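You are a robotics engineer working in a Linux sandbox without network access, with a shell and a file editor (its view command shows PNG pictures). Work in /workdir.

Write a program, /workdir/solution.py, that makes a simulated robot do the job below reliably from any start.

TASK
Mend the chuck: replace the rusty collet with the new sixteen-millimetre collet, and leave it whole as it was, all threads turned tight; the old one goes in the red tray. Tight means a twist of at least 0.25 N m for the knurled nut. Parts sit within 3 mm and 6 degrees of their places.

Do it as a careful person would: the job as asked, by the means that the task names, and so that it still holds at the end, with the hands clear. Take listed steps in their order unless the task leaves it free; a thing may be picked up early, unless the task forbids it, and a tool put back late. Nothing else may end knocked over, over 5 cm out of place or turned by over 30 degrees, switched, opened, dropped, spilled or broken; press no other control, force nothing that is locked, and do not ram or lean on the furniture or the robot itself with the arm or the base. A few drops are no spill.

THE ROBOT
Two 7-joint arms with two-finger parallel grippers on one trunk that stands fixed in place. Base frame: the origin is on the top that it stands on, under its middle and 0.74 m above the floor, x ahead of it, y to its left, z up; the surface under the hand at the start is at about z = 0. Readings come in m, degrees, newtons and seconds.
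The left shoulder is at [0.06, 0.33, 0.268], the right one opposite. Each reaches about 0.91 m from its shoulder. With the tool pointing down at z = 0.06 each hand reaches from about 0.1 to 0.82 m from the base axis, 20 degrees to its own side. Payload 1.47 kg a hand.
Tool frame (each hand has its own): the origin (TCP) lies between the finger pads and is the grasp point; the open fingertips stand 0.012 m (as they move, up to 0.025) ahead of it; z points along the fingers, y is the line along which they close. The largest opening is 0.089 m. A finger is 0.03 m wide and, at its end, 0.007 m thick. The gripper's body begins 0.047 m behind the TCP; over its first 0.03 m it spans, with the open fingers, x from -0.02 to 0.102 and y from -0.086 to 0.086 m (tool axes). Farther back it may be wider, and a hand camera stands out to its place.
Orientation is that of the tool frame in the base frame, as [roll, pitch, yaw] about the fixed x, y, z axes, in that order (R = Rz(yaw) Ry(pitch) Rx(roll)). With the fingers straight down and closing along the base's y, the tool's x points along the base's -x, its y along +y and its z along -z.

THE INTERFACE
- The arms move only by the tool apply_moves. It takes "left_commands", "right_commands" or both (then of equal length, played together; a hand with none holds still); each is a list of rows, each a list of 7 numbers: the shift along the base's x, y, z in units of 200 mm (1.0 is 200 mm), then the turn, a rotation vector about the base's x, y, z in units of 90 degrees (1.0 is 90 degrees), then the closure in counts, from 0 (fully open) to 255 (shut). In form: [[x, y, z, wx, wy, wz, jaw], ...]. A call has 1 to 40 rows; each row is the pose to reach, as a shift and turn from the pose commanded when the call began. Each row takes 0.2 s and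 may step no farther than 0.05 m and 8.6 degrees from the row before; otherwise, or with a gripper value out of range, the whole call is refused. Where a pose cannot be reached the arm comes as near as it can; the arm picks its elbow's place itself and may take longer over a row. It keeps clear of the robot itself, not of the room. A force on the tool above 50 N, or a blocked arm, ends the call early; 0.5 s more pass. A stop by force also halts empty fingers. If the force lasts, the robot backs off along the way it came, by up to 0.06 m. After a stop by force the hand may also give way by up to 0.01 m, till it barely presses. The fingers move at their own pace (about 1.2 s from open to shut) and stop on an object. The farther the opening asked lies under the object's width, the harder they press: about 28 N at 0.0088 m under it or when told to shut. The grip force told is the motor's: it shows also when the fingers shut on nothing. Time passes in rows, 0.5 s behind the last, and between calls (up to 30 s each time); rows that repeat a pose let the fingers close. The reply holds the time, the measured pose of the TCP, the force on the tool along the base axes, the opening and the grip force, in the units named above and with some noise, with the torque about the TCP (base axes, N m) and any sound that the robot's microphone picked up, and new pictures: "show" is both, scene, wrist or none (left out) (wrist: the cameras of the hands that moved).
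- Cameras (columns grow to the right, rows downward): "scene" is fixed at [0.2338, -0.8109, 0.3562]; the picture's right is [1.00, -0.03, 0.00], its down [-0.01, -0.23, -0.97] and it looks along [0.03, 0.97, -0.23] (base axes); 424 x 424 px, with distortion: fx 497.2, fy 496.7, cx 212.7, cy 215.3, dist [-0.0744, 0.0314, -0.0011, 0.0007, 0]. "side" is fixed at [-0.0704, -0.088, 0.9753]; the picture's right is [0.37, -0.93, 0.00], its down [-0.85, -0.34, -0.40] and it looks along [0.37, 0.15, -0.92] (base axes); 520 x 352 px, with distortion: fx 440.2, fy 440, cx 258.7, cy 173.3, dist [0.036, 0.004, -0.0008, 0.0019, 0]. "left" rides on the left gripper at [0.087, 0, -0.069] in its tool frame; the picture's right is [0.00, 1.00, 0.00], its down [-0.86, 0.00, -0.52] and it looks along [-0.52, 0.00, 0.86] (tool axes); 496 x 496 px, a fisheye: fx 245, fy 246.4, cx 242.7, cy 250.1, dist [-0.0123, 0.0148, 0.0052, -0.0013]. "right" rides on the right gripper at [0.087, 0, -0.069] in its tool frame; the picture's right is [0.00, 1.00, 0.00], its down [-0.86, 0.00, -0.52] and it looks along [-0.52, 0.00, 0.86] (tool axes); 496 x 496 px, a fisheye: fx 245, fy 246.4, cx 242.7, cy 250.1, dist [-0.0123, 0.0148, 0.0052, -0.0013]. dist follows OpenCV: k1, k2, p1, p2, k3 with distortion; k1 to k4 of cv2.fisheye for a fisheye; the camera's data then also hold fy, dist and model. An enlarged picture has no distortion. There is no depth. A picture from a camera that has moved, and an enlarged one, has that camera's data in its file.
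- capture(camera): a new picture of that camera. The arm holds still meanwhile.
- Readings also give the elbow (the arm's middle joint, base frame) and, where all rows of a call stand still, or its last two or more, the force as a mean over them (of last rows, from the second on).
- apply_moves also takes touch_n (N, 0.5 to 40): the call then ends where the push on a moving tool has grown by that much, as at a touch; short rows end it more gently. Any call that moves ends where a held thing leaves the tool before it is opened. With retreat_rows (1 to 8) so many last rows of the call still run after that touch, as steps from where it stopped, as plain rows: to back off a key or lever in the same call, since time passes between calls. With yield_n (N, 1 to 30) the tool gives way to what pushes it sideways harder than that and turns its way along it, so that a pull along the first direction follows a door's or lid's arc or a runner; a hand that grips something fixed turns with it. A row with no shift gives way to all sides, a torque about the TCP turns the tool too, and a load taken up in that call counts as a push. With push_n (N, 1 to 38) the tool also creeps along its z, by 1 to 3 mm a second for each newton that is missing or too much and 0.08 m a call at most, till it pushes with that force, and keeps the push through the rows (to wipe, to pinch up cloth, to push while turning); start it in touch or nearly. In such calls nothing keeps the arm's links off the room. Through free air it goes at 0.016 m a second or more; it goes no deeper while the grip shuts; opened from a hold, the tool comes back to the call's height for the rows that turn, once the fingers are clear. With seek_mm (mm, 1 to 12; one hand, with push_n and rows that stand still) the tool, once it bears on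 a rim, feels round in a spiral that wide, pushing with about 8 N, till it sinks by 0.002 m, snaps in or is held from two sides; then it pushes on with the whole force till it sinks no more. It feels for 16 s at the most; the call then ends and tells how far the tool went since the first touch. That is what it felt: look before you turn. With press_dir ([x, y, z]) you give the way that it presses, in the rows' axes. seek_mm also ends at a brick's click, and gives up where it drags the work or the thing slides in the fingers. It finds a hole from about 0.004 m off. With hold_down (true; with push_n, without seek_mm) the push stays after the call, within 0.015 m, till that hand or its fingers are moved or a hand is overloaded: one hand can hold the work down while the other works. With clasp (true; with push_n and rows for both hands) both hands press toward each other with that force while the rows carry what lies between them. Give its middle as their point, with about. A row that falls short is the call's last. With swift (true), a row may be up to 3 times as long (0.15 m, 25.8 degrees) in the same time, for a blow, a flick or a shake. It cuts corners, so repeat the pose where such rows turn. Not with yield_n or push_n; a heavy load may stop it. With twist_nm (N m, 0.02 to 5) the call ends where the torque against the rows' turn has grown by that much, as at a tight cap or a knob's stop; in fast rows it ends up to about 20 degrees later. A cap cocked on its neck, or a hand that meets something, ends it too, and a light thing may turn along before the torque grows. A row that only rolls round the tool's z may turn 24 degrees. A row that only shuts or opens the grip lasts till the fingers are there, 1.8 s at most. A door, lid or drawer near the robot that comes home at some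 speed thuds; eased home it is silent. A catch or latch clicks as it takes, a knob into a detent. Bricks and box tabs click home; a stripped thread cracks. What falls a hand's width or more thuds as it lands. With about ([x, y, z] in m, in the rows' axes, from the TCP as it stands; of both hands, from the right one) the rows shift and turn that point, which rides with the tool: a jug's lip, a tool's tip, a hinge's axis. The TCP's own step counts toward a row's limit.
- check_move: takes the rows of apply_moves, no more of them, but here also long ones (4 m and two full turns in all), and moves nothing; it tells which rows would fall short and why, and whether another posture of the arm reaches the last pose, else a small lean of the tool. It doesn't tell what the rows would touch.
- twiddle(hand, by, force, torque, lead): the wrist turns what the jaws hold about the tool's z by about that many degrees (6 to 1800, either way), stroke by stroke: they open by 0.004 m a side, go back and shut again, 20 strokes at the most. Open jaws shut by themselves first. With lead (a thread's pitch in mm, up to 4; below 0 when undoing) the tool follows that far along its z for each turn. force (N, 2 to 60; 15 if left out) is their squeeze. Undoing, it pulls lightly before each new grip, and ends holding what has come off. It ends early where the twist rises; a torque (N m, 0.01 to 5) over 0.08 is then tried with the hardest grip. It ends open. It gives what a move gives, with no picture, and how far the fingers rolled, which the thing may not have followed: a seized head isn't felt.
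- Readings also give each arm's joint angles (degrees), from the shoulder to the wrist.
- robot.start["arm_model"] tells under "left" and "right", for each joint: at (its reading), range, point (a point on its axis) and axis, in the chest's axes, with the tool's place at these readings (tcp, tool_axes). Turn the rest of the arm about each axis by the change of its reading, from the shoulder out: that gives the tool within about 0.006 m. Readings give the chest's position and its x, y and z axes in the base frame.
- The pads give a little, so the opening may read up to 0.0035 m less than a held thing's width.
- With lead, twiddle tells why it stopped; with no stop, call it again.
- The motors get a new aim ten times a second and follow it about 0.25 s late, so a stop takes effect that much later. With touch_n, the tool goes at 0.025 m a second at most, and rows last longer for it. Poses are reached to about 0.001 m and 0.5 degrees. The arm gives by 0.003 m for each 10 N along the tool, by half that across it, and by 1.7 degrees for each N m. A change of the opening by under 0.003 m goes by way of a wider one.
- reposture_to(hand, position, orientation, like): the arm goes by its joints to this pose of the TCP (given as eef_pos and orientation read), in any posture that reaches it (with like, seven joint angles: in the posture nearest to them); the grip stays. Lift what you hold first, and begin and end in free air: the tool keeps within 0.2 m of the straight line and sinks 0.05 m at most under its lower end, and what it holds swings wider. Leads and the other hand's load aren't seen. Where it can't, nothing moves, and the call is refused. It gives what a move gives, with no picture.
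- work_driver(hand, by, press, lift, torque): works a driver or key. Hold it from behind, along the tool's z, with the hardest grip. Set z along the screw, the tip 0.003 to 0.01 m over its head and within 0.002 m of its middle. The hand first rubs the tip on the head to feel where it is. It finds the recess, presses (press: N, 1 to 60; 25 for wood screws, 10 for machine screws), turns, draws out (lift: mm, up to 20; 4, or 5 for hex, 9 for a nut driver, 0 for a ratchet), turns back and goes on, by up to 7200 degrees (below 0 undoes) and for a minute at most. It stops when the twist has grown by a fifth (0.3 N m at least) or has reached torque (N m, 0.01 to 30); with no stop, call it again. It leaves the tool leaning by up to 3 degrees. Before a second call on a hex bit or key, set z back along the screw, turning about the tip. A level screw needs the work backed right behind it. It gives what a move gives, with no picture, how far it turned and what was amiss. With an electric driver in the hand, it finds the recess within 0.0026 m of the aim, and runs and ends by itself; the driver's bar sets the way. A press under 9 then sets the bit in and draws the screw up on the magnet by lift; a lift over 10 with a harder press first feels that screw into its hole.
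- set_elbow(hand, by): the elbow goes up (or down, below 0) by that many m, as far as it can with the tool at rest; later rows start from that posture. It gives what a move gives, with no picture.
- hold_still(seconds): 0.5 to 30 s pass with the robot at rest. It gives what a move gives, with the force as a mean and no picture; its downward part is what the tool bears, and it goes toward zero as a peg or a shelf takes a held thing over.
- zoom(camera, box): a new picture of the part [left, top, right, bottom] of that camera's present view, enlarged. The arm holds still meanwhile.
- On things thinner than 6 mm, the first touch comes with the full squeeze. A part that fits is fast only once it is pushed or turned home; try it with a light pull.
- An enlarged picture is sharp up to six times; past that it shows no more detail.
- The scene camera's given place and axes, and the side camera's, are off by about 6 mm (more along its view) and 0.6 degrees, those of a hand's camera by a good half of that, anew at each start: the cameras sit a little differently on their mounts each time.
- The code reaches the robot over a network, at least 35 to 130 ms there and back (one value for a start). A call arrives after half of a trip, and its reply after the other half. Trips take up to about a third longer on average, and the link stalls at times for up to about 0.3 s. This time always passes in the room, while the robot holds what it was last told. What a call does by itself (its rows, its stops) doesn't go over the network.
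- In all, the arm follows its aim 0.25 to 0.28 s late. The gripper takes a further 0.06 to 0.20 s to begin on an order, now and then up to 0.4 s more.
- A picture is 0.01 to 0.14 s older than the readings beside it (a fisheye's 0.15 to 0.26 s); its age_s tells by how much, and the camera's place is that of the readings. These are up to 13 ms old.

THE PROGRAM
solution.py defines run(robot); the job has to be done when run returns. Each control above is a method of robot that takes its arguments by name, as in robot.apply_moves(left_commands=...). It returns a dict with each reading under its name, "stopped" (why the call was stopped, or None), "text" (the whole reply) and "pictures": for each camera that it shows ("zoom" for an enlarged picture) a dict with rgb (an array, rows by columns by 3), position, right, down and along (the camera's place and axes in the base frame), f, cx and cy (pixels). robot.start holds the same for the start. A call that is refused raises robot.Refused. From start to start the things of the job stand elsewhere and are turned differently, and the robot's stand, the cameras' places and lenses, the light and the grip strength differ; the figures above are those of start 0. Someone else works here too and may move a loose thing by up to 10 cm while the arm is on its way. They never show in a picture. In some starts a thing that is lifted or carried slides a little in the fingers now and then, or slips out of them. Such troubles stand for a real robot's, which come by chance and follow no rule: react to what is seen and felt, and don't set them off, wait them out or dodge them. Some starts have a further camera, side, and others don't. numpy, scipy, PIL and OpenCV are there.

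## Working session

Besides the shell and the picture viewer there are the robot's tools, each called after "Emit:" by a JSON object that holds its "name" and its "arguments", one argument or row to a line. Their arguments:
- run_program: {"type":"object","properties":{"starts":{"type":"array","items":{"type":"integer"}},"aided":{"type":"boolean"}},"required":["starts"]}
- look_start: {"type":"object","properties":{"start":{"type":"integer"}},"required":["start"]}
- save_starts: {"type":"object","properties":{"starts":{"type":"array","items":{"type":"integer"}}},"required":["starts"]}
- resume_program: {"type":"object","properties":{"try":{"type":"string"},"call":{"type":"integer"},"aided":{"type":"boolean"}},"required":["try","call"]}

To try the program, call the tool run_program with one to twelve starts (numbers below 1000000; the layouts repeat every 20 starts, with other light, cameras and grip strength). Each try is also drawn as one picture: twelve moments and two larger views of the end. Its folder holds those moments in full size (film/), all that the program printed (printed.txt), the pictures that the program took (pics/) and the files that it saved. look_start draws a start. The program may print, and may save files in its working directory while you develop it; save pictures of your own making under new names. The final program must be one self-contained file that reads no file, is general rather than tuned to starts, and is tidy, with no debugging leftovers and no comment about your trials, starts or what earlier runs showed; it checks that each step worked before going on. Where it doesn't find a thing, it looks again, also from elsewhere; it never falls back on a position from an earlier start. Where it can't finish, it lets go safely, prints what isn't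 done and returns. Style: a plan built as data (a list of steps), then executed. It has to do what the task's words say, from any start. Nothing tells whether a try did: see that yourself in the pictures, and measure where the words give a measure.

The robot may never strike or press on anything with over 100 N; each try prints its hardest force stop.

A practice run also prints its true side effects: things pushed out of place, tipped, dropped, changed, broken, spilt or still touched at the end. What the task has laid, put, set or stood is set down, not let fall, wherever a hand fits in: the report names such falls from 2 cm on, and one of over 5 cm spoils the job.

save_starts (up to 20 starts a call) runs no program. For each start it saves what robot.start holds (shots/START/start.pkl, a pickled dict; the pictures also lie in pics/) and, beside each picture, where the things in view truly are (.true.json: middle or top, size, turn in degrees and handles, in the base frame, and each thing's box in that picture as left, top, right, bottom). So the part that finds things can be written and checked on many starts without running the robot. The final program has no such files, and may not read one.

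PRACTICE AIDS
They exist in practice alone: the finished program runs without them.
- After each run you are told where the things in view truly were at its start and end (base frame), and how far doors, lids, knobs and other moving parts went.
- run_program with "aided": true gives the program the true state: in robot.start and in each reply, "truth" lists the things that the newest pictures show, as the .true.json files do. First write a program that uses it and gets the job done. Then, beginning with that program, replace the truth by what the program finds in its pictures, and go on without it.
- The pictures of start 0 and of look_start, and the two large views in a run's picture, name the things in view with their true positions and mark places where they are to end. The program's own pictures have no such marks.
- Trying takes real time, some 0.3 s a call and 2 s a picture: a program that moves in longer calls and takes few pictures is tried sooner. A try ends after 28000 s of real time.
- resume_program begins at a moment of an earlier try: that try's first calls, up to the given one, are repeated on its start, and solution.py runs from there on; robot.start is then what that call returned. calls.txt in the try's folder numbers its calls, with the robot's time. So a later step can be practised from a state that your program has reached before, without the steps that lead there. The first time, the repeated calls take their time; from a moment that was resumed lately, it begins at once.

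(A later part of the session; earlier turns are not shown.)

```bash
cd /workdir && cat src/c_view.py src/d_find.py
```

```text
# ---------------------------------------------------------------- pictures of the parts

# A round part: its profile as (radius, height over its middle) from the foot up, the
# radius of the hole in its foot and in its top, the number of its slits, the height
# over its middle where it is gripped, and the tilt of its axis when it lies on its side.
Part = namedtuple("Part", "name profile holes slits waist lying")
NUT = Part("nut", ((0.025, -0.0135), (0.025, 0.007), (0.0211, 0.0136)), (0.02, 0.0108), 0, -0.003, 90)
NEW_COLLET = Part("new collet", ((0.012, -0.0205), (0.0163, 0.0152), (0.013, 0.0205)), (0.008, 0.008), 6, 0.0152, 83)
OLD_COLLET = NEW_COLLET._replace(name="rusty collet")

# Where a part is: its middle, its axis from foot to top, and how well a picture bears that out.
Place = namedtuple("Place", "middle axis score", defaults=(UP, 1.0))


SHARP_RINGS = (0, 1, 4)
LEVEL, NO_TURN = np.eye(3)[:2], np.zeros((0, 3))


def extent(part, cosine):
    """How far a part reaches from its middle in a direction that has this cosine with its axis."""
    return max(radius * np.sqrt(max(1 - cosine ** 2, 0)) + height * cosine for radius, height in part.profile)


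def span(part, cosine=0.0):
    return extent(part, cosine) + extent(part, -cosine)


def resting(part, point, axis=UP):
    """The place of a part that rests on a level surface at this point."""
    return Place(point + extent(part, -axis[2]) * UP, axis)


def resting_axes(part):
    return [UP, -UP] + [tilted(part.lying, heading) for heading in range(0, 360, 10)]


class View:
    """A picture of a hand camera, plain (fisheye) or enlarged (no distortion)."""

    def __init__(self, picture, shift=0.0):
        self.picture = picture
        self.position = np.array(picture["position"]) + shift
        self.axes = np.array([picture[name] for name in ("right", "down", "along")])
        self.tone = np.log(picture["rgb"].astype(np.float32) + 12)

    def project(self, points):
        picture = self.picture
        x, y, z = np.moveaxis((points - self.position) @ self.axes.T, -1, 0)
        if picture.get("model") == "fisheye":
            off_axis = np.hypot(x, y) + 1e-9
            angle = np.arctan2(off_axis, z)
            scale = angle * np.polyval([*picture["dist"][::-1], 1], np.minimum(angle, 1.3) ** 2) / off_axis
        else:
            scale = 1 / np.maximum(z, 1e-3)
        return np.stack([picture["f"] * scale * x + picture["cx"],
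                         picture.get("fy", picture["f"]) * scale * y + picture["cy"]], -1)

    def sample(self, image, points):
        """What an image laid over the picture holds at a table of points; 0 outside."""
        return cv2.remap(image, self.project(points).astype(np.float32), None, cv2.INTER_LINEAR)

    def pixels_per_metre(self, point):
        return np.linalg.norm(self.project(point + 0.001 * self.axes[0]) - self.project(point)) / 0.001

    def in_line(self, point, z):
        """The point at height z on the line of sight through another."""
        return self.position + (point - self.position) * (z - self.position[2]) / (point[2] - self.position[2])

    def sight_frame(self, point):
        """Two steps across the line of sight to a point, and a longer one along it."""
        sight = (point - self.position) / np.linalg.norm(point - self.position)
        return np.vstack([spokes(sight, 4)[:2], 4 * sight])


def spokes(axis, count):
    """Unit vectors spread evenly round an axis."""
    first = np.cross(axis, [0.6, 0.48, 0.64])
    first /= np.linalg.norm(first)
    angles = np.linspace(0, 2 * np.pi, count, endpoint=False)
    return np.outer(np.cos(angles), first) + np.outer(np.sin(angles), np.cross(axis, first))


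def edges_of(part, middle, axis, eye):
    """Points on a part's outline and sharp edges as seen from the eye, and the edges' directions."""
    out = spokes(axis, 48)
    corners = [(part.holes[0], part.profile[0][1]), *part.profile, (part.holes[1], part.profile[-1][1])]
    rings = [middle + radius * out + height * axis for radius, height in corners]
    hidden = np.zeros(len(out), bool)
    points, directions, facing = [], [], [hidden]
    for low, high, (dr, dh) in zip(rings, rings[1:], np.diff(corners, axis=0)):
        facing.append(np.sum((dh * out - dr * axis) * (eye - low), axis=1) > 0)
        for limb in np.flatnonzero(facing[-1] != np.roll(facing[-1], 1)):
            for height in np.arange(0.002, dh, 0.0025):
                points.append(low[limb] + height / dh * (high[limb] - low[limb]))
                directions.append((high[limb] - low[limb]) / np.hypot(dr, dh))
    for number, (ring, below, above) in enumerate(zip(rings, facing, facing[1:] + [hidden])):
        shown = below | above if number in SHARP_RINGS else below ^ above
        points.extend(ring[shown])
        directions.extend(np.cross(axis, out[shown]))
    return np.array(points), np.array(directions)


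def slits_of(part, middle, axis, eye, turns):
    """Points along a collet's slits for so many turns about its axis, and which of them show."""
    out = spokes(axis, part.slits * turns).reshape(part.slits, turns, 3)
    corners = np.array([*part.profile, (part.holes[1], part.profile[-1][1])])
    points, shown = [], []
    for (radius, height), (dr, dh), shares in zip(corners, np.diff(corners, axis=0),
                                                  ((0.3, 0.5, 0.7, 0.9), (0.25, 0.75), (0.25, 0.75))):
        for share in shares:
            points.append(middle + (radius + share * dr) * out + (height + share * dh) * axis)
            sight = (eye - points[-1]) / np.linalg.norm(eye - middle)
            shown.append(np.sum((dh * out - dr * axis) * sight, axis=-1) > 0.2 * np.hypot(dr, dh))
    return np.vstack(points), np.vstack(shown)


class Matcher:
    """Rates how well a part's edges and slits lie on those in a picture."""

    def __init__(self, view, near, blur):
        self.view = view
        scale = view.pixels_per_metre(near)
        sigma = max(1.0, blur * scale)
        smooth = cv2.GaussianBlur(view.tone, (0, 0), sigma)
        dx, dy = (cv2.Sobel(smooth, -1, *order, scale=sigma / 8) for order in ((1, 0), (0, 1)))
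        xx, yy, xy = (dx * dx).sum(2), (dy * dy).sum(2), (dx * dy).sum(2)
        self.edges = np.dstack([yy - xx, -2 * xy]) / (np.sqrt(xx + yy) + 0.03)[..., None] ** 2
        grey = cv2.GaussianBlur(view.tone.mean(2), (0, 0), max(0.7, 0.00015 * scale))
        width = 2 * int(0.0008 * scale + 1) + 1
        dark = cv2.morphologyEx(grey, cv2.MORPH_BLACKHAT, cv2.getStructuringElement(cv2.MORPH_ELLIPSE, (width, width)))
        self.slits = cv2.GaussianBlur(dark ** 2 / (dark ** 2 + 0.07 ** 2), (0, 0), sigma) * max(1.0, blur / 0.0004)
        self.turns = int(0.01 / max(blur, 0.0003))

    def rate_edges(self, points, directions, shifts):
        along = self.view.project(points + 0.001 * directions) - self.view.project(points)
        twice = 2 * np.arctan2(along[:, 1], along[:, 0])
        found = self.view.sample(self.edges, points + shifts[:, None])
        return (found[..., 0] * np.cos(twice) + found[..., 1] * np.sin(twice)).mean(1)

    def rate(self, part, middle, axis, shifts):
        scores = self.rate_edges(*edges_of(part, middle, axis, self.view.position), shifts)
        if part.slits:
            points, shown = slits_of(part, middle, axis, self.view.position, self.turns)
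            found = self.view.sample(self.slits, points[shown] + shifts[:, None])
            by_turn = found @ (np.nonzero(shown)[1][:, None] == np.arange(self.turns)) / np.maximum(shown.sum(0), 1)
            scores = scores + 0.5 * (by_turn.max(1) - np.median(by_turn, axis=1))
        return scores


def lattice(directions, step, count):
    """Shifts of up to count steps either way along each of the directions."""
    return step * np.array(list(product(range(-count, count + 1), repeat=len(directions)))) @ directions


def best_places(matcher, part, guesses, shifts):
    """Each guess moved by the shift that suits it best; the best of them first."""
    places = []
    for middle, axis, _ in guesses:
        scores = matcher.rate(part, middle, axis, shifts)
        places.append(Place(middle + shifts[scores.argmax()], axis, float(scores.max())))
    return sorted(places, key=lambda place: -place.score)


def fit_part(view, part, guesses, reach, free=LEVEL, pivots=NO_TURN):
    """The place that suits a part best, moving the guesses along the free directions and about the pivots."""
    rough, fine, finest = (Matcher(view, guesses[0].middle, blur) for blur in (0.0008, 0.0004, 0.0002))
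    fits = []
    for fit in best_places(rough, part, guesses, lattice(free, 0.0012, int(np.ceil(reach / 0.0012))))[:3]:
        for matcher, step, turn in ((rough, 0.0008, 6), (rough, 0.0005, 4), (fine, 0.0004, 2), (finest, 0.00017, 1)):
            axes = Rotation.from_rotvec(lattice(pivots, turn, 1), degrees=True).apply(fit.axis)
            fit = best_places(matcher, part, [fit._replace(axis=axis) for axis in axes], lattice(free, step, 2))[0]
        fits.append(fit)
    return max(fits, key=lambda fit: fit.score)


def fit_freely(view, part, guess, tilt=True):
    """A fit near a guess whose distance from the camera, and if asked its tilt, are measured too."""
    pivots = spokes(guess.axis, 4)[:2] if tilt else NO_TURN
    return fit_part(view, part, [guess], 0.002, view.sight_frame(guess.middle), pivots)


def fit_resting(view, part, point, floors, reach):
    """The fit of a part that shows near a point and rests, one way or another, on one of these levels."""
    guesses = [Place(view.in_line(point, floor + extent(part, -axis[2])), axis)
               for floor in floors for axis in resting_axes(part)]
    return fit_part(view, part, guesses, reach, LEVEL, UP[None])


def bore_of(view, fit):
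    """The bore, in millimetres, in the upper end of a collet that stands."""
    matcher, out = Matcher(view, fit.middle, 0.0003), spokes(fit.axis, 48)
    top = fit.middle + extent(NEW_COLLET, 1) * fit.axis * np.sign(fit.axis[2])
    shifts = lattice(spokes(fit.axis, 4)[:2], 0.0003, 1)
    return max(range(4, 21, 2), key=lambda bore: matcher.rate_edges(
        top + bore / 2000 * out, np.cross(fit.axis, out), shifts).max())


def is_rusty(view, fit, white):
    """Whether the collet fitted in this picture is brown rather than bright."""
    points, shown = slits_of(NEW_COLLET, fit.middle, fit.axis, view.position, 4)
    high = shown & ((points - fit.middle) @ fit.axis > 0.01)
    red, green, _ = np.median(view.sample(view.tone, points[high][None])[0], axis=0) - white
    return red - green > 0.15


# ---------------------------------------------------------------- the table from above

CELL = 0.002
GRID = np.stack(np.meshgrid(np.arange(-0.1, 0.76, CELL), np.arange(-0.7, 0.7, CELL), [0.0], indexing="ij"), -1)[:, :, 0]

Placed = namedtuple("Placed", "point yaw")

LEAFLET_HALF, LEAFLET_TOP, LEAFLET_SLOPE = (0.21, 0.097), 0.265, 0.53
LEAFLET_PRINT = (     # a height on the sheet, and where along it there is blue and bare paper
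    (0.03, (-0.145, -0.065, 0.055, 0.155), (-0.195, -0.01, 0.025, 0.19)),
    (0.05, (-0.135, -0.05, 0.057, 0.155), (-0.19, -0.005, 0.025, 0.19)),
    (0.093, (0.07, 0.105, 0.14), (-0.17, -0.03, 0.02, 0.19)),
    (0.125, (), (-0.15, -0.05, 0.06, 0.15)),
    (0.17, (-0.17, -0.09), (0.07,)))
TRAY_HALF, TRAY_TOP = (0.07, 0.055), 0.032


def ramp(values, low, high):
    return np.clip((values - low) / (high - low), 0, 1)


def ring_mean(plan, inner, outer):
    """For each cell, the mean over a ring round it."""
    ticks = np.arange(-round(outer / CELL), round(outer / CELL) + 1) * CELL
    radius = np.hypot(*np.meshgrid(ticks, ticks))
    kernel = ((radius >= inner) & (radius <= outer)).astype(np.float32)
    return cv2.filter2D(plan, -1, kernel / kernel.sum(), borderType=cv2.BORDER_CONSTANT)


def peaks(plan, least, spacing=0.03):
    """The places of a plan's maxima, the highest first."""
    tops = (plan == ndimage.maximum_filter(plan, int(2 * spacing / CELL))) & (plan > least)
    return list(GRID[tops][np.argsort(-plan[tops])])


def box_corners(placed, half, heights):
    return np.array([placed.point + a * half[0] * unit(placed.yaw) + b * half[1] * unit(placed.yaw + 90) + z * UP
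                     for a in (-1, 1) for b in (-1, 1) for z in heights])


def post_corners(point, radius, top):
    return np.vstack([level(point, z) + radius * spokes(UP, 12) for z in (0, top)])


def leaflet_corners(leaflet):
    depths = ((-LEAFLET_HALF[1], 0), (LEAFLET_HALF[1], 0), (LEAFLET_SLOPE * LEAFLET_TOP - LEAFLET_HALF[1], LEAFLET_TOP))
    return np.array([leaflet.point + side * LEAFLET_HALF[0] * unit(leaflet.yaw) + depth * unit(leaflet.yaw + 90) + z * UP
                     for side in (-1, 1) for depth, z in depths])


class Overview(View):
    """A whole fisheye picture, with its colours measured against the table's."""

    def __init__(self, picture, shift=0.0, white=None):
        super().__init__(picture, shift)
        rows, columns = np.indices(self.tone.shape[:2])
        self.open = ((np.hypot(columns - picture["cx"], rows - picture["cy"]) < 255) & (rows < 350)).astype(np.float32)
        self.white = np.median(self.tone[100:300, 130:360], axis=(0, 1)) if white is None else white
        red, green, blue = np.moveaxis(cv2.GaussianBlur(self.tone - self.white, (0, 0), 0.8), -1, 0)
        self.blue = ramp(blue - red, 0.2, 0.35) * ramp(-red, 0.1, 0.3)
        self.red = ramp(red - green, 0.5, 0.7) * ramp(blue - green, -0.25, -0.15)
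        self.rust = ramp(red - green, 0.15, 0.3) * ramp(green - blue, 0.0, 0.08)
        self.black = ramp(-np.maximum(red, blue), 0.35, 0.7)
        grey = (red + green + blue) / 3
        steep = np.hypot(*(cv2.Sobel(grey, -1, *order, scale=1 / 8) for order in ((1, 0), (0, 1))))
        self.taken = np.maximum.reduce([cv2.morphologyEx(ramp(steep, 0.015, 0.04), cv2.MORPH_CLOSE, np.ones((5, 5))),
                                        ramp(np.hypot(red - green, green - blue), 0.05, 0.09), self.black])

    def hide(self, corners, margin=3):
        """Leave out the part of the picture that a convex body fills."""
        lines = np.linspace(corners[:, None], corners[None], 5).reshape(-1, 3)
        outline = cv2.convexHull(np.clip(self.project(lines), -2000, 2000).astype(np.int32))
        cv2.fillConvexPoly(self.open, outline, 0)
        cv2.polylines(self.open, [outline], True, 0, 2 * margin)


def plan_of(views, quality, z, unseen=0.0):
    """A quality of the pictures as it would lie on the level z, averaged over the views."""
    seen = sum(view.sample(view.open, GRID + z * UP) for view in views)
    total = sum(view.sample(view.open * getattr(view, quality), GRID + z * UP) for view in views)
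    return np.where(seen > 0.5, total / np.maximum(seen, 0.5), np.float32(unseen))


def find_leaflet(views):
    """The leaflet's easel, by the blue drawings on its sheet."""
    margin, marks = 70, []
    for z, blue, bare in LEAFLET_PRINT:
        plan = cv2.GaussianBlur(cv2.dilate(plan_of(views, "blue", z), np.ones((3, 3))), (0, 0), 2)
        plan = np.pad(plan[::2, ::2], margin)
        depth = LEAFLET_SLOPE * z - LEAFLET_HALF[1] + 0.003
        marks += [(plan, along, depth, weight) for weight, row in ((1, blue), (-1, bare)) for along in row]
    best, found = 0.4 * sum(weight > 0 for *_, weight in marks), None
    places = GRID[::2, ::2]
    for yaw in range(-180, 180, 3):
        score = 0
        for plan, along, depth, weight in marks:
            i, j, _ = np.rint((along * unit(yaw) + depth * unit(yaw + 90)) / (2 * CELL)).astype(int) + margin
            score = score + weight * plan[i:i + places.shape[0], j:j + places.shape[1]]
        if score.max() > best:
            best, found = score.max(), Placed(places.reshape(-1, 3)[score.argmax()], yaw)
    return found


def find_chuck(views):
    """Places where a black nut stands over a blue plate, the likeliest first."""
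    return peaks(ring_mean(plan_of(views, "blue", 0.012), 0.04, 0.056)
                 * ring_mean(plan_of(views, "black", 0.088), 0.0, 0.024), 0.15)


def find_tray(views):
    """The red tray, from the view that shows it whole and most nearly from above."""
    found = []
    for view in views:
        labels, count = ndimage.label(plan_of([view], "red", TRAY_TOP * 0.6) > 0.5)
        for label in np.flatnonzero(np.bincount(labels.ravel())[1:] > 0.005 / CELL ** 2) + 1:
            middle, size, yaw = cv2.minAreaRect(GRID[labels == label][:, :2].astype(np.float32))
            misfit = np.abs(np.sort(size)[::-1] - np.multiply(TRAY_HALF, 2)).sum()
            if misfit < 0.05:
                found.append((misfit, Placed(level(middle), yaw if size[0] > size[1] else yaw + 90)))
    return min(found, key=lambda entry: entry[0])[1] if found else None


def find_blobs(views, quality, z, radius, near):
    """Places where a patch of some quality stands out from what is round it; clear ones near a point first."""
    around = ring_mean(plan_of(views, "taken", z, unseen=0.5), 2 * radius, 3.2 * radius)
    clearness = ring_mean(plan_of(views, quality, z), 0.0, radius) * (1 - 0.8 * around)
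    return peaks(clearness / (1 + (np.linalg.norm(GRID - level(near), axis=-1) / 0.4) ** 2), 0.15)
```

```bash
cd /workdir && cat src/e_bench.py; cat src/z_dev.py; cat build.sh
```

```text
# ---------------------------------------------------------------- what stands in the way

NUT_HOME, NUT_LOOSE, COLLET_HOME = 0.083, 0.087, 0.0715         # heights of their middles on the chuck
SOCKET_RIM, COLLET_TOP, NUT_TOP = 0.0755, 0.092, 0.101
PLATE_RADIUS, PLATE_TOP, TRAY_FLOOR, CLUTTER_TOP = 0.078, 0.01, 0.004, 0.05
FLANGE_POST, SPINDLE_RADIUS = (0.042, 0.042), 0.026             # a post is a radius and a top
MAST_POSTS = (((0.0, 0.0), 0.045, 0.1), ((0.05, 0.0), 0.035, 0.11), ((-0.01, 0.0), 0.03, 1.0))
OWN_COLUMN, OTHER_COLUMN = (0.068, 0.35), (0.11, 0.7)


def prism_distance(aside, above):
    """The distance from an upright prism, given how far a point is beside it and over it."""
    return np.hypot(np.maximum(aside, 0), np.maximum(above, 0)) + np.minimum(np.maximum(aside, above), 0)


def beside_box(points, placed, half):
    along, across = ((points - placed.point) @ unit(placed.yaw + turn) for turn in (0, 90))
    return prism_distance(np.abs(along) - half[0], np.abs(across) - half[1])


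def signed_distance(taken):
    return CELL * (ndimage.distance_transform_edt(~taken) - ndimage.distance_transform_edt(taken))


def cells_near(point, radius):
    return np.linalg.norm(GRID - level(point), axis=-1) < radius


def read_plan(plan, points):
    return ndimage.map_coordinates(plan, ((points - GRID[0, 0])[:, :2] / CELL).T, order=1, mode="nearest")


class Bench:
    """Where the things on the table were last seen."""

    def __init__(self, arms):
        self.arms = arms
        self.chuck = self.leaflet = self.tray = None
        self.taken = np.full(GRID.shape[:2], 0.5, np.float32)    # 0 bare table, 1 not, 0.5 never seen
        self.clutter = np.ones(GRID.shape[:2])                   # distance from things of unknown shape

    def on_chuck(self, point):
        return apart(point, self.chuck) < SPINDLE_RADIUS and point[2] > 0.06

    def in_tray(self, point):
        return beside_box(point, self.tray, TRAY_HALF) < -0.004 and point[2] < TRAY_TOP

    def floor(self, points):
        """The highest of the levels under some points."""
        if (apart(points.T, self.chuck) < PLATE_RADIUS + 0.008).any():
            return PLATE_TOP
        return TRAY_FLOOR if (beside_box(points, self.tray, TRAY_HALF) < 0).any() else 0.0

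    def remember(self, view):
        """Note where a picture shows bare table, and hide the big known things in it."""
        for point, radius, top in [*MAST_POSTS, *((arm.base, *OWN_COLUMN) for arm in self.arms)]:
            view.hide(post_corners(point, radius, min(top, 0.3)))
        if self.leaflet:
            view.hide(leaflet_corners(self.leaflet), 5)
        seen = view.sample(view.open, GRID + 0.02 * UP) > 0.99
        self.taken[seen] = view.sample(view.taken, GRID + 0.02 * UP)[seen]

    def mind_clutter(self, except_at):
        """Count what is not bare table as low clutter, but for the known things and the part at a point."""
        taken = cv2.morphologyEx(np.uint8(self.taken > 0.6), cv2.MORPH_OPEN, np.ones((5, 5))) > 0
        taken &= ~cells_near(self.chuck, 0.09) & ~cells_near(except_at, 0.038)
        self.clutter = signed_distance(taken & (beside_box(GRID, self.tray, TRAY_HALF) > 0.02))

    def clearance(self, arm, centres, radii, spindle_top):
        """How far some balls on an arm stay from the things of known shape, and from the clutter."""
        posts = [*MAST_POSTS, (self.chuck, *FLANGE_POST), (self.chuck, SPINDLE_RADIUS, spindle_top),
                 *((other.base, *(OWN_COLUMN if other is arm else OTHER_COLUMN)) for other in self.arms)]
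        heights = centres[:, 2]
        distances = [prism_distance(apart(centres.T, point) - radius, heights - top) for point, radius, top in posts]
        walls = np.abs(beside_box(centres, self.tray, TRAY_HALF) + 0.002) - 0.002
        distances.append(prism_distance(walls, heights - TRAY_TOP))
        if self.leaflet:
            depth = (centres - self.leaflet.point) @ unit(self.leaflet.yaw + 90) + LEAFLET_HALF[1]
            before = (LEAFLET_SLOPE * heights - depth) / np.hypot(1, LEAFLET_SLOPE)
            whole = prism_distance(beside_box(centres, self.leaflet, LEAFLET_HALF), heights - LEAFLET_TOP)
            distances.append(np.maximum(whole, before) - 0.008)
        clutter = prism_distance(read_plan(self.clutter, centres), heights - CLUTTER_TOP)
        return (np.min(distances, axis=0) - radii).min(), (clutter - radii).min()

    def bare_spots(self):
        """Points with bare table all round, the roomy ones near the chuck first."""
        points = GRID[::10, ::10].reshape(-1, 3)
        room = np.minimum.reduce([
            np.minimum(read_plan(signed_distance(ndimage.median_filter(self.taken, 7) > 0.4), points), 0.085),
            apart(points.T, self.chuck) - PLATE_RADIUS,
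            beside_box(points, self.tray, TRAY_HALF),
            beside_box(points, self.leaflet, LEAFLET_HALF) if self.leaflet else np.ones(len(points))])
        order = np.argsort(0.25 * apart(points.T, self.chuck) - room)
        return points[order[room[order] > 0.05]]


# ---------------------------------------------------------------- how to hold a part

FINGER_TIP, FINGER_HALF, PAD = 0.0245, 0.015, 0.0153     # ahead of and beside the TCP
LEANS = range(-63, 36, 7)
TIPPING_LEANS = (28, -63)


class Hold(namedtuple("Hold", "part offset slant")):
    """How a part sits between the fingers: its middle and its axis in the tool frame."""

    @classmethod
    def on(cls, part, axis, pose):
        """The hold on a part's waist; the pads turn its axis along them or across them."""
        slant = pose.axes().T @ axis
        slant = slant * ([0, 1, 0] if abs(slant[1]) > 0.7 else [1, 0, 1])
        slant /= np.linalg.norm(slant)
        return cls(part, np.array([0, 0, PAD]) - part.waist * slant * [1, 0, 1], slant)

    def gap(self):
        return span(self.part, self.slant[1])

    def opening(self):
        return self.gap() + 0.018

    def place(self, pose):
        return Place(pose.point + pose.axes() @ self.offset, pose.axes() @ self.slant)

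    def pose(self, like, middle):
        """The pose, turned like another, that has the part's middle at a point."""
        return like._replace(point=middle - like.axes() @ self.offset)

    def kept_over(self, floor, like, middle):
        """This hold, shifted if need be so that the fingertips stay over a floor."""
        up = like.axes()[2]
        tips = self.pose(like, middle).point[2] - FINGER_TIP * abs(up[2]) - FINGER_HALF * abs(up[0])
        return self._replace(offset=self.offset - max(floor + 0.0012 - tips, 0) * up)


# One way of holding a part at a place, with the level that the fingertips must stay over.
Stance = namedtuple("Stance", "merit pose hold place floor")
Move = namedtuple("Move", "merit arm grip goal")


class Planner:
    """Chooses arms, grips and places to set a part down."""

    def __init__(self, bench):
        self.bench = bench
        self.failed = []         # poses of grips that did not take

    def room(self, arm, pose, opening, spindle_top=NUT_TOP):
        """A measure of the free room round a grip and its way in, or None if there is none."""
        firm, clutter = self.bench.clearance(arm, *arm.balls(pose, opening), spindle_top)
        firm_back, clutter_back = self.bench.clearance(arm, *arm.balls(pose.backed(), WIDEST), spindle_top)
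        if firm < -0.003 or firm_back < 0.004:
            return None
        return min(firm, firm_back, 0.02) + min(clutter, clutter_back, 0.015)

    def reaches(self, arm, pose):
        return arm.posture(pose) is not None and arm.posture(pose.backed()) is not None

    def stances(self, arm, part, place, slant=None):
        """The ways of holding a part at a place that keep clear of things, the best first."""
        middle, axis = place.middle, place.axis
        outward, reach, on_chuck = arm.outward(middle), apart(middle, arm.base), self.bench.on_chuck(middle)
        support = SOCKET_RIM if on_chuck and part.slits else middle[2] - extent(part, -axis[2])
        headings = outward + np.arange(-135, 136, 15) if abs(axis[2]) > 0.9 else bearing(axis) + np.arange(0, 360, 90)
        stances = []
        for heading, lean in product(headings, LEANS if reach < 0.7 else ()):
            pose = Pose(middle, heading, lean)
            plain, across = Hold.on(part, axis, pose), pose.axes()[:, 1]
            if 0.45 < abs(axis @ across) < 0.95 or (slant is not None and angle_between(plain.slant, slant) > 4):
                continue
            floor = max(support, self.bench.floor(middle + np.outer((-0.5, 0.5), across) * plain.opening()))
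            hold = plain.kept_over(floor, pose, middle)
            pose = hold.pose(pose, middle)
            room = self.room(arm, pose, hold.opening(), 0.0 if on_chuck else NUT_TOP)
            if room is not None:
                strain = (4e-5 * abs(wrap(heading - outward)) + 4e-4 * abs(lean) + 0.1 * max(reach - 0.5, 0)
                          + 0.5 * np.linalg.norm(hold.offset - plain.offset) + 0.006 * abs(hold.slant[1]))
                doubt = sum(0.02 for old in self.failed if apart(old.point, pose.point) < 0.025
                            and abs(wrap(2 * (old.heading - heading))) < 50)
                stances.append(Stance(room - strain - doubt, pose, hold, place, floor))
        return sorted(stances, key=lambda stance: -stance.merit)

    def best_stance(self, arm, part, places, slant=None):
        stances = [stance for place in places for stance in self.stances(arm, part, place, slant)]
        stances.sort(key=lambda stance: -stance.merit)
        return next((stance for stance in stances if self.reaches(arm, stance.pose)), None)

    def best_move(self, arm, part, start, goals):
        """The best grip from which one arm can set a part down at one of the goals, or None."""
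        grips = self.stances(arm, part, start)
        puts = [stance for goal in goals for stance in self.stances(arm, part, goal)] if grips else []
        pairs = [(grip, put) for grip, put in product(grips, puts) if grip.hold.slant @ put.hold.slant > 0.9975]
        reached = {}
        for pair in sorted(pairs, key=lambda pair: -pair[0].merit - pair[1].merit):
            for stance in pair:
                if id(stance) not in reached:
                    reached[id(stance)] = self.reaches(arm, stance.pose)
            if all(reached[id(stance)] for stance in pair):
                grip, put = pair
                hold = grip.hold.kept_over(put.floor, put.pose, put.place.middle)
                grip = grip._replace(hold=hold, pose=hold.pose(grip.pose, start.middle))
                return Move((grip.merit + put.merit) / 2, arm, grip, put.place)
        return None

    def spare_places(self, arm, part, axes):
        """A few places on bare table that are easy for an arm."""
        points = []
        for point in self.bench.bare_spots():
            if (apart(point, arm.base) < 0.54 and all(apart(point, other.base) > 0.26 for other in self.bench.arms)
                    and all(apart(point, other) > 0.05 for other in points)):
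                points.append(point)
        return [resting(part, point, axis) for point in points[:3] for axis in axes]

    def tipping_place(self):
        """A point on bare table, and a heading, where some arm has room to tip a part over."""
        options = []
        for rank, point in enumerate(self.bench.bare_spots()[:150]):
            for arm, turn in product(self.bench.arms, (-90, -70, 70, 90)):
                if 0.39 < apart(point, arm.base) < 0.58:
                    poses = [Pose(level(point, 0.03), arm.outward(point) + turn, lean) for lean in TIPPING_LEANS]
                    rooms = [self.room(arm, pose, 0.07) for pose in poses]
                    if None not in rooms:
                        options.append((min(rooms) - 5e-5 * rank, arm, poses))
        for _, arm, poses in sorted(options, key=lambda option: -option[0]):
            if all(self.reaches(arm, pose) for pose in poses):
                return level(poses[0].point), poses[0].heading
        raise Trouble("there is no room to turn a part over")

    def next_move(self, part, start, goals, arm_at_work):
        """The move to a goal or, if that is awkward, a move over the table that leads towards one."""
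        def best(ends, bonus):
            moves = filter(None, (self.best_move(arm, part, start, ends) for arm in self.bench.arms if ends))
            return [move._replace(merit=move.merit + bonus + 0.004 * (move.arm is arm_at_work)) for move in moves]

        tilt = angle_between(start.axis, UP)
        moves = best([goal for goal in goals if abs(angle_between(goal.axis, UP) - tilt) < 40], 0.03)
        if not any(move.merit > 0.04 for move in moves):
            point, heading = self.tipping_place()
            lying = [resting(part, point, tilted(part.lying, heading + turn)) for turn in (0, 180)]
            upright, inverted = [resting(part, point)], [resting(part, point, -UP)]
            nearer, same = ([], upright) if tilt < 40 else (upright, lying) if tilt < 140 else (lying, inverted)
            moves += best(nearer, 0.025) + best(same, 0.0)
        if not moves:
            raise Trouble(f"no hand gets at the {part.name}")
        return max(moves, key=lambda move: move.merit)


# ---- development only
import pickle, traceback
np.set_printoptions(suppress=True, precision=4, linewidth=200)
LOG = []; JOB = []; NAMES = {"nut": "knurled nut", "new collet": "sixteen-millimetre collet", "rusty collet": "rusty collet"}
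def note(tag, *args):
    job = JOB[0]; truth = {t["name"]: t for t in job.link.reply.get("truth") or []}
    text = []
    for a in args:
        if isinstance(a, View): continue
        if isinstance(a, Place):
            text.append(f"{a.middle} ax {np.round(a.axis, 2)} s {a.score:.2f}")
            t = truth.get(NAMES.get(args[0])) if isinstance(args[0], str) else None
            if t and tag != "move": text.append(f"err {np.round((a.middle - t['centre']) * 1e3, 1)} tilt {t['tilt']}")
        elif isinstance(a, Pose): text.append(f"{a.point} h{a.heading:.0f} l{a.lean:.0f}")
        else: text.append(str(np.round(a, 4)) if isinstance(a, float) else str(a))
    with open("notes.txt", "a") as f: print(job.link.reply["time"], job.arm.side[0], tag, *text, file=f)
    views = [a for a in args if isinstance(a, View)]
    if views:
        LOG.append(dict(tag=tag, time=job.link.reply["time"], name=args[0], fit=tuple(args[1]), pic=views[0].picture, position=views[0].position,
                        truth=truth, tcp=job.arm.read("eef_pos"), axes=job.arm.axes(), white=job.eyes[job.arm].white, extra=args[3:], chuck=job.bench.chuck))
        with open("log.pkl", "ab") as f: pickle.dump(LOG.pop(), f)
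_init = Job.__init__
def _new(self, robot):
    _init(self, robot); JOB.append(self)
Job.__init__ = _new
_call = Link.call
def _logged(self, control, **kw):
    r = _call(self, control, **kw)
    if control in ("apply_moves", "reposture_to") and r["stopped"] and "as much as was asked" not in r["stopped"]: note("STOP", r["stopped"])
    if control == "apply_moves":
        extra = [l for l in r["text"].split("\n") if l and not l.startswith(("left_", "right_", "chest", "time")) and "stopped" not in l and "allow" not in l]
        if extra: note("TEXT", extra)
    return r
Link.call = _logged
_print = print
def print(*a, **k):
    if "file" not in k: note("PRINT", *a)
    if "file" in k or "Could not" not in a[0]: _print(*a, **k)
_run = run
def run(robot):
    try: _run(robot)
    except Exception:
        note("CRASH", traceback.format_exc()); _print("CRASH", traceback.format_exc()[-300:])

INJECT = 0.0
_follow = Arm.follow
_rng = []
def _slippery(self, poses, **options):
    job = JOB[0]
    if not _rng: _rng.append(np.random.default_rng(int(abs(job.right.chain.tcp.sum() + job.eyes[job.right].lens.position.sum()) * 1e7) + SEED)); _rng.append({})
    rng, count = _rng
    part = job.hold.part if job.hold and self is job.arm else None
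    if part and len(poses) > 3 and count.get(part, 0) < LIMIT and rng.random() < INJECT:
        count[part] = count.get(part, 0) + 1
        k = rng.integers(1, len(poses) - 1)
        _follow(self, poses[:k])
        here = self.pose()
        if here.point[2] > 0.085: _follow(self, self.between(here, here._replace(lean=np.clip(here.lean + rng.uniform(-25, 25), -60, 30)), 0.02))
        self.opening = self.gap() + 0.012
        step = poses[k].point - poses[k - 1].point
        self.play([(step * 0.6, np.zeros(3)), (step * 1.2, np.zeros(3))])
        self.set_fingers(0.0)
        note("INJECTED drop", part.name, here)
        return "the held thing left the tool"
    return _follow(self, poses, **options)
Arm.follow = _slippery
SEED, LIMIT = 0, 1
cd /workdir; cat src/a_head.py src/b_arm.py src/c_view.py src/d_find.py src/e_bench.py src/f_job.py src/z_dev.py > solution.py; echo "$1" >> solution.py; python3 -c "import solution"
```

```bash
cd /workdir && sed -n 1,290p src/f_job.py
```

```text
# ---------------------------------------------------------------- the job

PITCH, STROKE, TIGHT = 0.0015, 270, 0.38     # of the thread; one turn of the wrist; N m aimed for
LIFT = 0.04                                  # of a held part, from and over its place
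GOOD_FIT = 0.42
NUT_HOLD = Hold.on(NUT, UP, Pose(None, 0, 0))


class Eye:
    """The camera on one hand."""

    def __init__(self, arm):
        self.arm = arm
        self.lens = View(arm.link.reply["pictures"][arm.side])
        self.lens_from = arm.read("eef_pos"), arm.axes()
        self.error = np.zeros(3)     # of its mounting, in the tool frame
        self.chuck = None            # where the chuck is by this arm's readings
        self.white = None            # the table's colour

    def overview(self):
        arm = self.arm
        picture = arm.link.call("capture", camera=arm.side)["pictures"][arm.side]
        view = Overview(picture, arm.axes() @ self.error, self.white)
        self.white = view.white
        for side in (-1, 1):
            finger = [(x, side * (arm.gap() / 2 + y), z) for x in (-0.016, 0.016)
                      for y, z in ((0, 0.025), (0.012, 0.025), (0, -0.04), (0.03, -0.04))]
            view.hide(arm.read("eef_pos") + np.array(finger) @ arm.axes().T)
        return view

    def close_up(self, point, size=0.1):
        """An enlarged picture of a square this wide round a point."""
        arm, (origin, axes) = self.arm, self.lens_from
        point = origin + axes @ arm.axes().T @ (point - arm.read("eef_pos"))
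        side = len(self.lens.tone)
        half = np.clip(self.lens.pixels_per_metre(point) * size / 2, side / 12, side / 3)
        middle = np.clip(self.lens.project(point), half, side - 1 - half)
        box = [int(v) for v in (*(middle - half), *(middle + half))]
        return View(arm.link.call("zoom", camera=arm.side, box=box)["pictures"]["zoom"], arm.axes() @ self.error)

    def is_part(self, view, part, fit):
        """Whether a fit is good and, for a collet, of the right colour and bore."""
        if fit.score < GOOD_FIT or part is NUT:
            return fit.score >= GOOD_FIT
        return (is_rusty(view, fit, self.white) == (part is OLD_COLLET)
                and (abs(fit.axis[2]) < 0.8 or bore_of(view, fit) == 16))


class Job:
    """The steps of the repair and the checks on them."""

    def __init__(self, robot):
        self.link = Link(robot)
        self.arms = self.right, self.left = Arm(self.link, "right"), Arm(self.link, "left")
        self.eyes = {arm: Eye(arm) for arm in self.arms}
        self.bench = Bench(self.arms)
        self.planner = Planner(self.bench)
        self.arm = self.right        # the one at work
        self.hold = None             # on the part in its fingers
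        self.seen = {}               # where each part was last seen or left

    @property
    def eye(self):
        return self.eyes[self.arm]

    def at_chuck(self, height):
        return Place(level(self.bench.chuck, height))

    # ------------------------------------------------------------ getting about

    def lookout(self, arm, outward):
        return Pose(arm.base + 0.33 * unit(outward) + 0.42 * UP, outward, 0.0)

    def travel(self, goal, arm=None):
        """Go to a pose over the table by the lowest way that is clear."""
        arm = arm or self.arm
        start, hold = arm.pose(), self.hold if arm is self.arm else None
        spindle_top = NUT_TOP if not hold else COLLET_TOP if hold.part is NUT else SOCKET_RIM
        if not hold:
            arm.opening = WIDEST
        for height in (0.0, 0.115, 0.15, 0.18, 0.22, 0.28, 0.35)[int(apart(start.point, goal.point) > 0.04):]:
            stations = start.at(max(start.point[2], height)), goal.at(max(goal.point[2], height))
            way = arm.between(*stations, 0.02)
            balls = [arm.balls(pose, hold.gap() if hold else WIDEST) for pose in way]
            balls += [([hold.place(pose).middle], [0.022]) for pose in way if hold]
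            if min(self.bench.clearance(arm, *map(np.concatenate, zip(*balls)), spindle_top)) > 0.003:
                break
        arm.move(*stations, goal, stride=0.025 if hold else 0.04)

    def take_over(self, arm, points):
        """Let an arm work at these points, with the other one parked out of its way."""
        def distance(pose):
            return min(apart(pose.point, point) for point in points)

        other = self.left if arm is self.right else self.right
        if other.pose().point[2] < 0.4 or distance(other.pose()) < 0.22:
            inward = other.outward(self.bench.chuck)
            parks = [self.lookout(other, inward - other.sign * turn) for turn in range(20, 91, 5)]
            self.travel(next((park for park in parks if distance(park) > 0.24), parks[-1]), other)
        self.arm = arm
        if self.eye.chuck is not None:
            self.bench.chuck = self.eye.chuck

    def turning_arm(self):
        """Put an arm to work that can turn the nut through whole strokes."""
        point = level(self.bench.chuck, NUT_TOP)
        for arm in sorted(self.arms, key=lambda arm: (apart(point, arm.base) > 0.48, arm is not self.arm)):
            if all(self.planner.reaches(arm, Pose(point, arm.outward(point) + way * STROKE / 2, 0)) for way in (-1, 1)):
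                self.take_over(arm, [point])
                return arm
        raise Trouble("no hand can turn the nut")

    # ------------------------------------------------------------ looking

    def recognise(self, part, point, reach):
        """The place of a part if the working hand's camera shows it near a point, else None."""
        view = self.eye.close_up(point, 0.06 + 2 * reach)
        if self.bench.on_chuck(point):
            home = self.at_chuck(NUT_HOME if part is NUT else COLLET_HOME).middle
            axes = [UP, -UP] + [tilted(tilt, heading) for tilt in (15, 35, 85) for heading in range(0, 360, 45)]
            guesses = [Place(home + rise * UP, axis) for rise in (0, 0.006, 0.013, 0.021) for axis in axes]
            fit = fit_freely(view, part, fit_part(view, part, guesses, 0.01))
        else:
            floors = {self.bench.floor(point[None]), 0.0}
            fit = fit_resting(view, part, point, floors, reach)
            if 0.25 < fit.score < 0.65:
                propped = fit_freely(view, part, fit_freely(view, part, fit))
                fit = propped if propped.score > fit.score + 0.15 else fit
        note("see", part.name, fit, view, point, reach)
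        if not self.eye.is_part(view, part, fit):
            return None
        self.seen[part] = fit.middle
        return fit

    def look_on_chuck(self, part):
        """The place of a part if it is on the chuck, else None."""
        arm, middle = self.arm, self.at_chuck(NUT_HOME).middle
        if apart(arm.pose().point, middle) < 0.01 and abs(arm.pose().lean) < 2:
            heading = arm.pose().heading
        else:
            heading = self.turning_arm().outward(middle)
        self.travel(Pose(level(self.bench.chuck, 0.147), heading, 0))
        return self.recognise(part, middle, 0.018)

    def look_round(self, part):
        """The place of a loose part if it shows from where the working hand is, else None."""
        view, bench, near = self.eye.overview(), self.bench, self.seen.get(part)
        bench.tray = find_tray([view]) or bench.tray
        bench.remember(view)
        view.hide(post_corners(bench.chuck, 0.03, NUT_TOP))
        view.taken *= 1 - cv2.dilate(np.maximum(view.blue, view.red), np.ones((7, 7)))
        quality = {NUT: "black", OLD_COLLET: "rust", NEW_COLLET: "taken"}[part]
        points = find_blobs([view], quality, 0.018, span(part) / 2, bench.chuck if near is None else near)[:5]
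        if near is not None:
            points = [near] + points + [bench.chuck + 0.065 * unit(angle) for angle in range(0, 360, 40)]
        return next(filter(None, (self.recognise(part, level(point, 0.018), 0.024) for point in points)), None)

    def find(self, part):
        """The place of a part, looked for on the chuck if it may be there and then all over the table."""
        near = self.seen.get(part, self.bench.chuck)
        place = part in self.seen and apart(near, self.bench.chuck) < 0.07 and self.look_on_chuck(part)
        for arm in sorted(self.arms, key=lambda arm: apart(near, arm.base) - 0.15 * (arm is self.arm)):
            inward = arm.outward(self.bench.chuck) * arm.sign
            for outward in (np.clip(arm.outward(near) * arm.sign, inward - 50, inward + 10), inward - 50, inward + 10):
                if not place:
                    pose = self.lookout(arm, outward * arm.sign)
                    self.take_over(arm, [pose.point])
                    self.travel(pose)
                    place = self.look_round(part)
        if not place:
            raise Trouble(f"the {part.name} is nowhere to be seen")
        return place

    def look_in_hand(self):
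        """Measure how the held part sits now, for it may have slid or swung between the pads."""
        hold, axes, tcp = self.hold, self.arm.axes(), self.arm.read("eef_pos")
        part, (middle, axis, _) = hold.part, hold.place(self.arm.pose())
        view, waist = self.eye.close_up(middle, 0.09), middle + part.waist * axis
        swung = Rotation.from_rotvec(np.outer(range(-90, 91, 6), axes[:, 1]), degrees=True).apply(axis)
        guesses = [Place(waist - part.waist * axis, axis) for axis in swung]
        fit = fit_part(view, part, guesses, 0.012, axes.T[::2], axes.T[1:2])
        note("in hand", part.name, fit, view, middle, axis)
        if fit.score > GOOD_FIT:
            self.hold = Hold(part, axes.T @ (fit.middle - tcp), axes.T @ fit.axis)

    def tray_has_moved(self):
        tray = find_tray([self.eye.overview()])
        note("tray", self.bench.tray, tray)
        if tray and apart(tray.point, self.bench.tray.point) > 0.025:
            self.bench.tray = tray
            return True
        return False

    # ------------------------------------------------------------ holding

    def holds(self):
        return self.hold and abs(self.arm.gap() - self.hold.gap()) < 0.004

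    def close(self, hold):
        gap = self.arm.set_fingers(0.0)
        note("gap", gap, self.arm.read("gripper_force"), self.arm.read("ft_force"))
        if abs(gap - hold.gap()) > 0.004:
            raise Trouble(f"the fingers closed to {gap:.3f} m, not on the {hold.part.name}")

    def reach_for(self, pose, hold):
        """Bring the fingers round a part, giving up at an early touch."""
        arm = self.arm
        arm.opening = hold.opening()
        arm.move(pose.backed())
        if not arm.feel(pose.point - arm.pose().point, 4):
            arm.settle(pose)
        elif np.linalg.norm(pose.point - arm.pose().point) > 0.004:
            raise Trouble("the fingers met something on the way in")

    def pick(self, pose, hold):
        """Grip a part and lift it gently."""
        self.planner.failed.append(pose)
        self.reach_for(pose, hold)
        self.close(hold)
        self.planner.failed.pop()
        self.hold = hold
        if self.arm.feel(0.012 * UP, 12):
            raise Trouble(f"the {hold.part.name} does not come along")

    def carry(self, goals):
        """Take the held part to over one of the goals; gives the pose that sets it down there, and the goal."""
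        arm, part = self.arm, self.hold.part
        arm.move(arm.pose().shifted((LIFT - 0.012) * UP), stride=0.02)
        for _ in range(4):
            slant = self.hold.slant
            stance = self.planner.best_stance(arm, part, goals(), slant)
            if not stance:
                raise Trouble(f"the {part.name} cannot be set down as it is held")
            goal = stance.place
            self.take_over(arm, [goal.middle])
            self.travel(self.hold.pose(stance.pose, goal.middle).shifted(LIFT * UP))
            if not self.holds():
                raise Trouble(f"the {part.name} has left the fingers")
            self.look_in_hand()
            if angle_between(slant, self.hold.slant) < 6 and not (self.bench.in_tray(goal.middle) and self.tray_has_moved()):
                askew = np.cross(self.hold.slant, stance.hold.slant)[1]
                return self.hold.pose(stance.pose._replace(lean=stance.pose.lean - np.degrees(askew)), goal.middle), goal
        raise Trouble(f"the {part.name} does not keep still in the fingers")

    def put(self, goals):
        """Set the held part down at one of the goals, and tell which."""
        arm, part = self.arm, self.hold.part
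        pose, goal = self.carry(goals)
        arm.move(pose.shifted(LIFT * UP), stride=0.02)
        arm.feel(-(LIFT - 0.012) * UP, 4) or arm.feel(pose.point - 0.008 * UP - arm.pose().point, 4)
        note("lower", arm.pose().point - pose.point, arm.pose().lean, arm.read("ft_force"))
        self.bench.taken[cells_near(goal.middle, 0.025)] = 1
        if not self.holds():
            raise Trouble(f"the {part.name} has left the fingers")
        if not -0.0075 < arm.pose().point[2] - pose.point[2] < 0.011:
            raise Trouble(f"the {part.name} did not come to rest where it should")
        self.release()
        return goal

    def release(self):
        arm = self.arm
        if self.hold:
            self.seen[self.hold.part] = self.hold.place(arm.pose()).middle
        self.hold = None
        arm.set_fingers(min(arm.gap() + 0.018, WIDEST))
        arm.move(arm.pose().backed(), stride=0.02)

    def bring(self, part, place, goals):
        """Take a part to one of the goals, standing it up or handing it over on the table if need be."""
        for _ in range(8):
            self.bench.mind_clutter(place.middle)
            _, arm, grip, goal = self.planner.next_move(part, place, goals(), self.arm)
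            final = any(np.array_equal(goal.middle, end.middle) for end in goals())
            note("move", arm.side, grip.pose, goal, final)
            self.take_over(arm, [place.middle, goal.middle])
            self.travel(grip.pose.backed())
            planned, place = place, self.recognise(part, place.middle, 0.018)
            if not place:
                raise Trouble(f"the {part.name} is no longer where it was")
            if apart(place.middle, planned.middle) < 0.012 and angle_between(place.axis, planned.axis) < 12:
                turn = wrap(bearing(place.axis) - bearing(planned.axis)) if abs(place.axis[2]) < 0.9 else 0
                pose = grip.pose._replace(heading=grip.pose.heading + turn)
                hold = grip.hold.kept_over(grip.floor, pose, place.middle)
                self.pick(hold.pose(pose, place.middle), hold)
                place = self.put(goals if final else lambda: [goal])
                if final:
                    return
        raise Trouble(f"the {part.name} does not stay as it is put")
```

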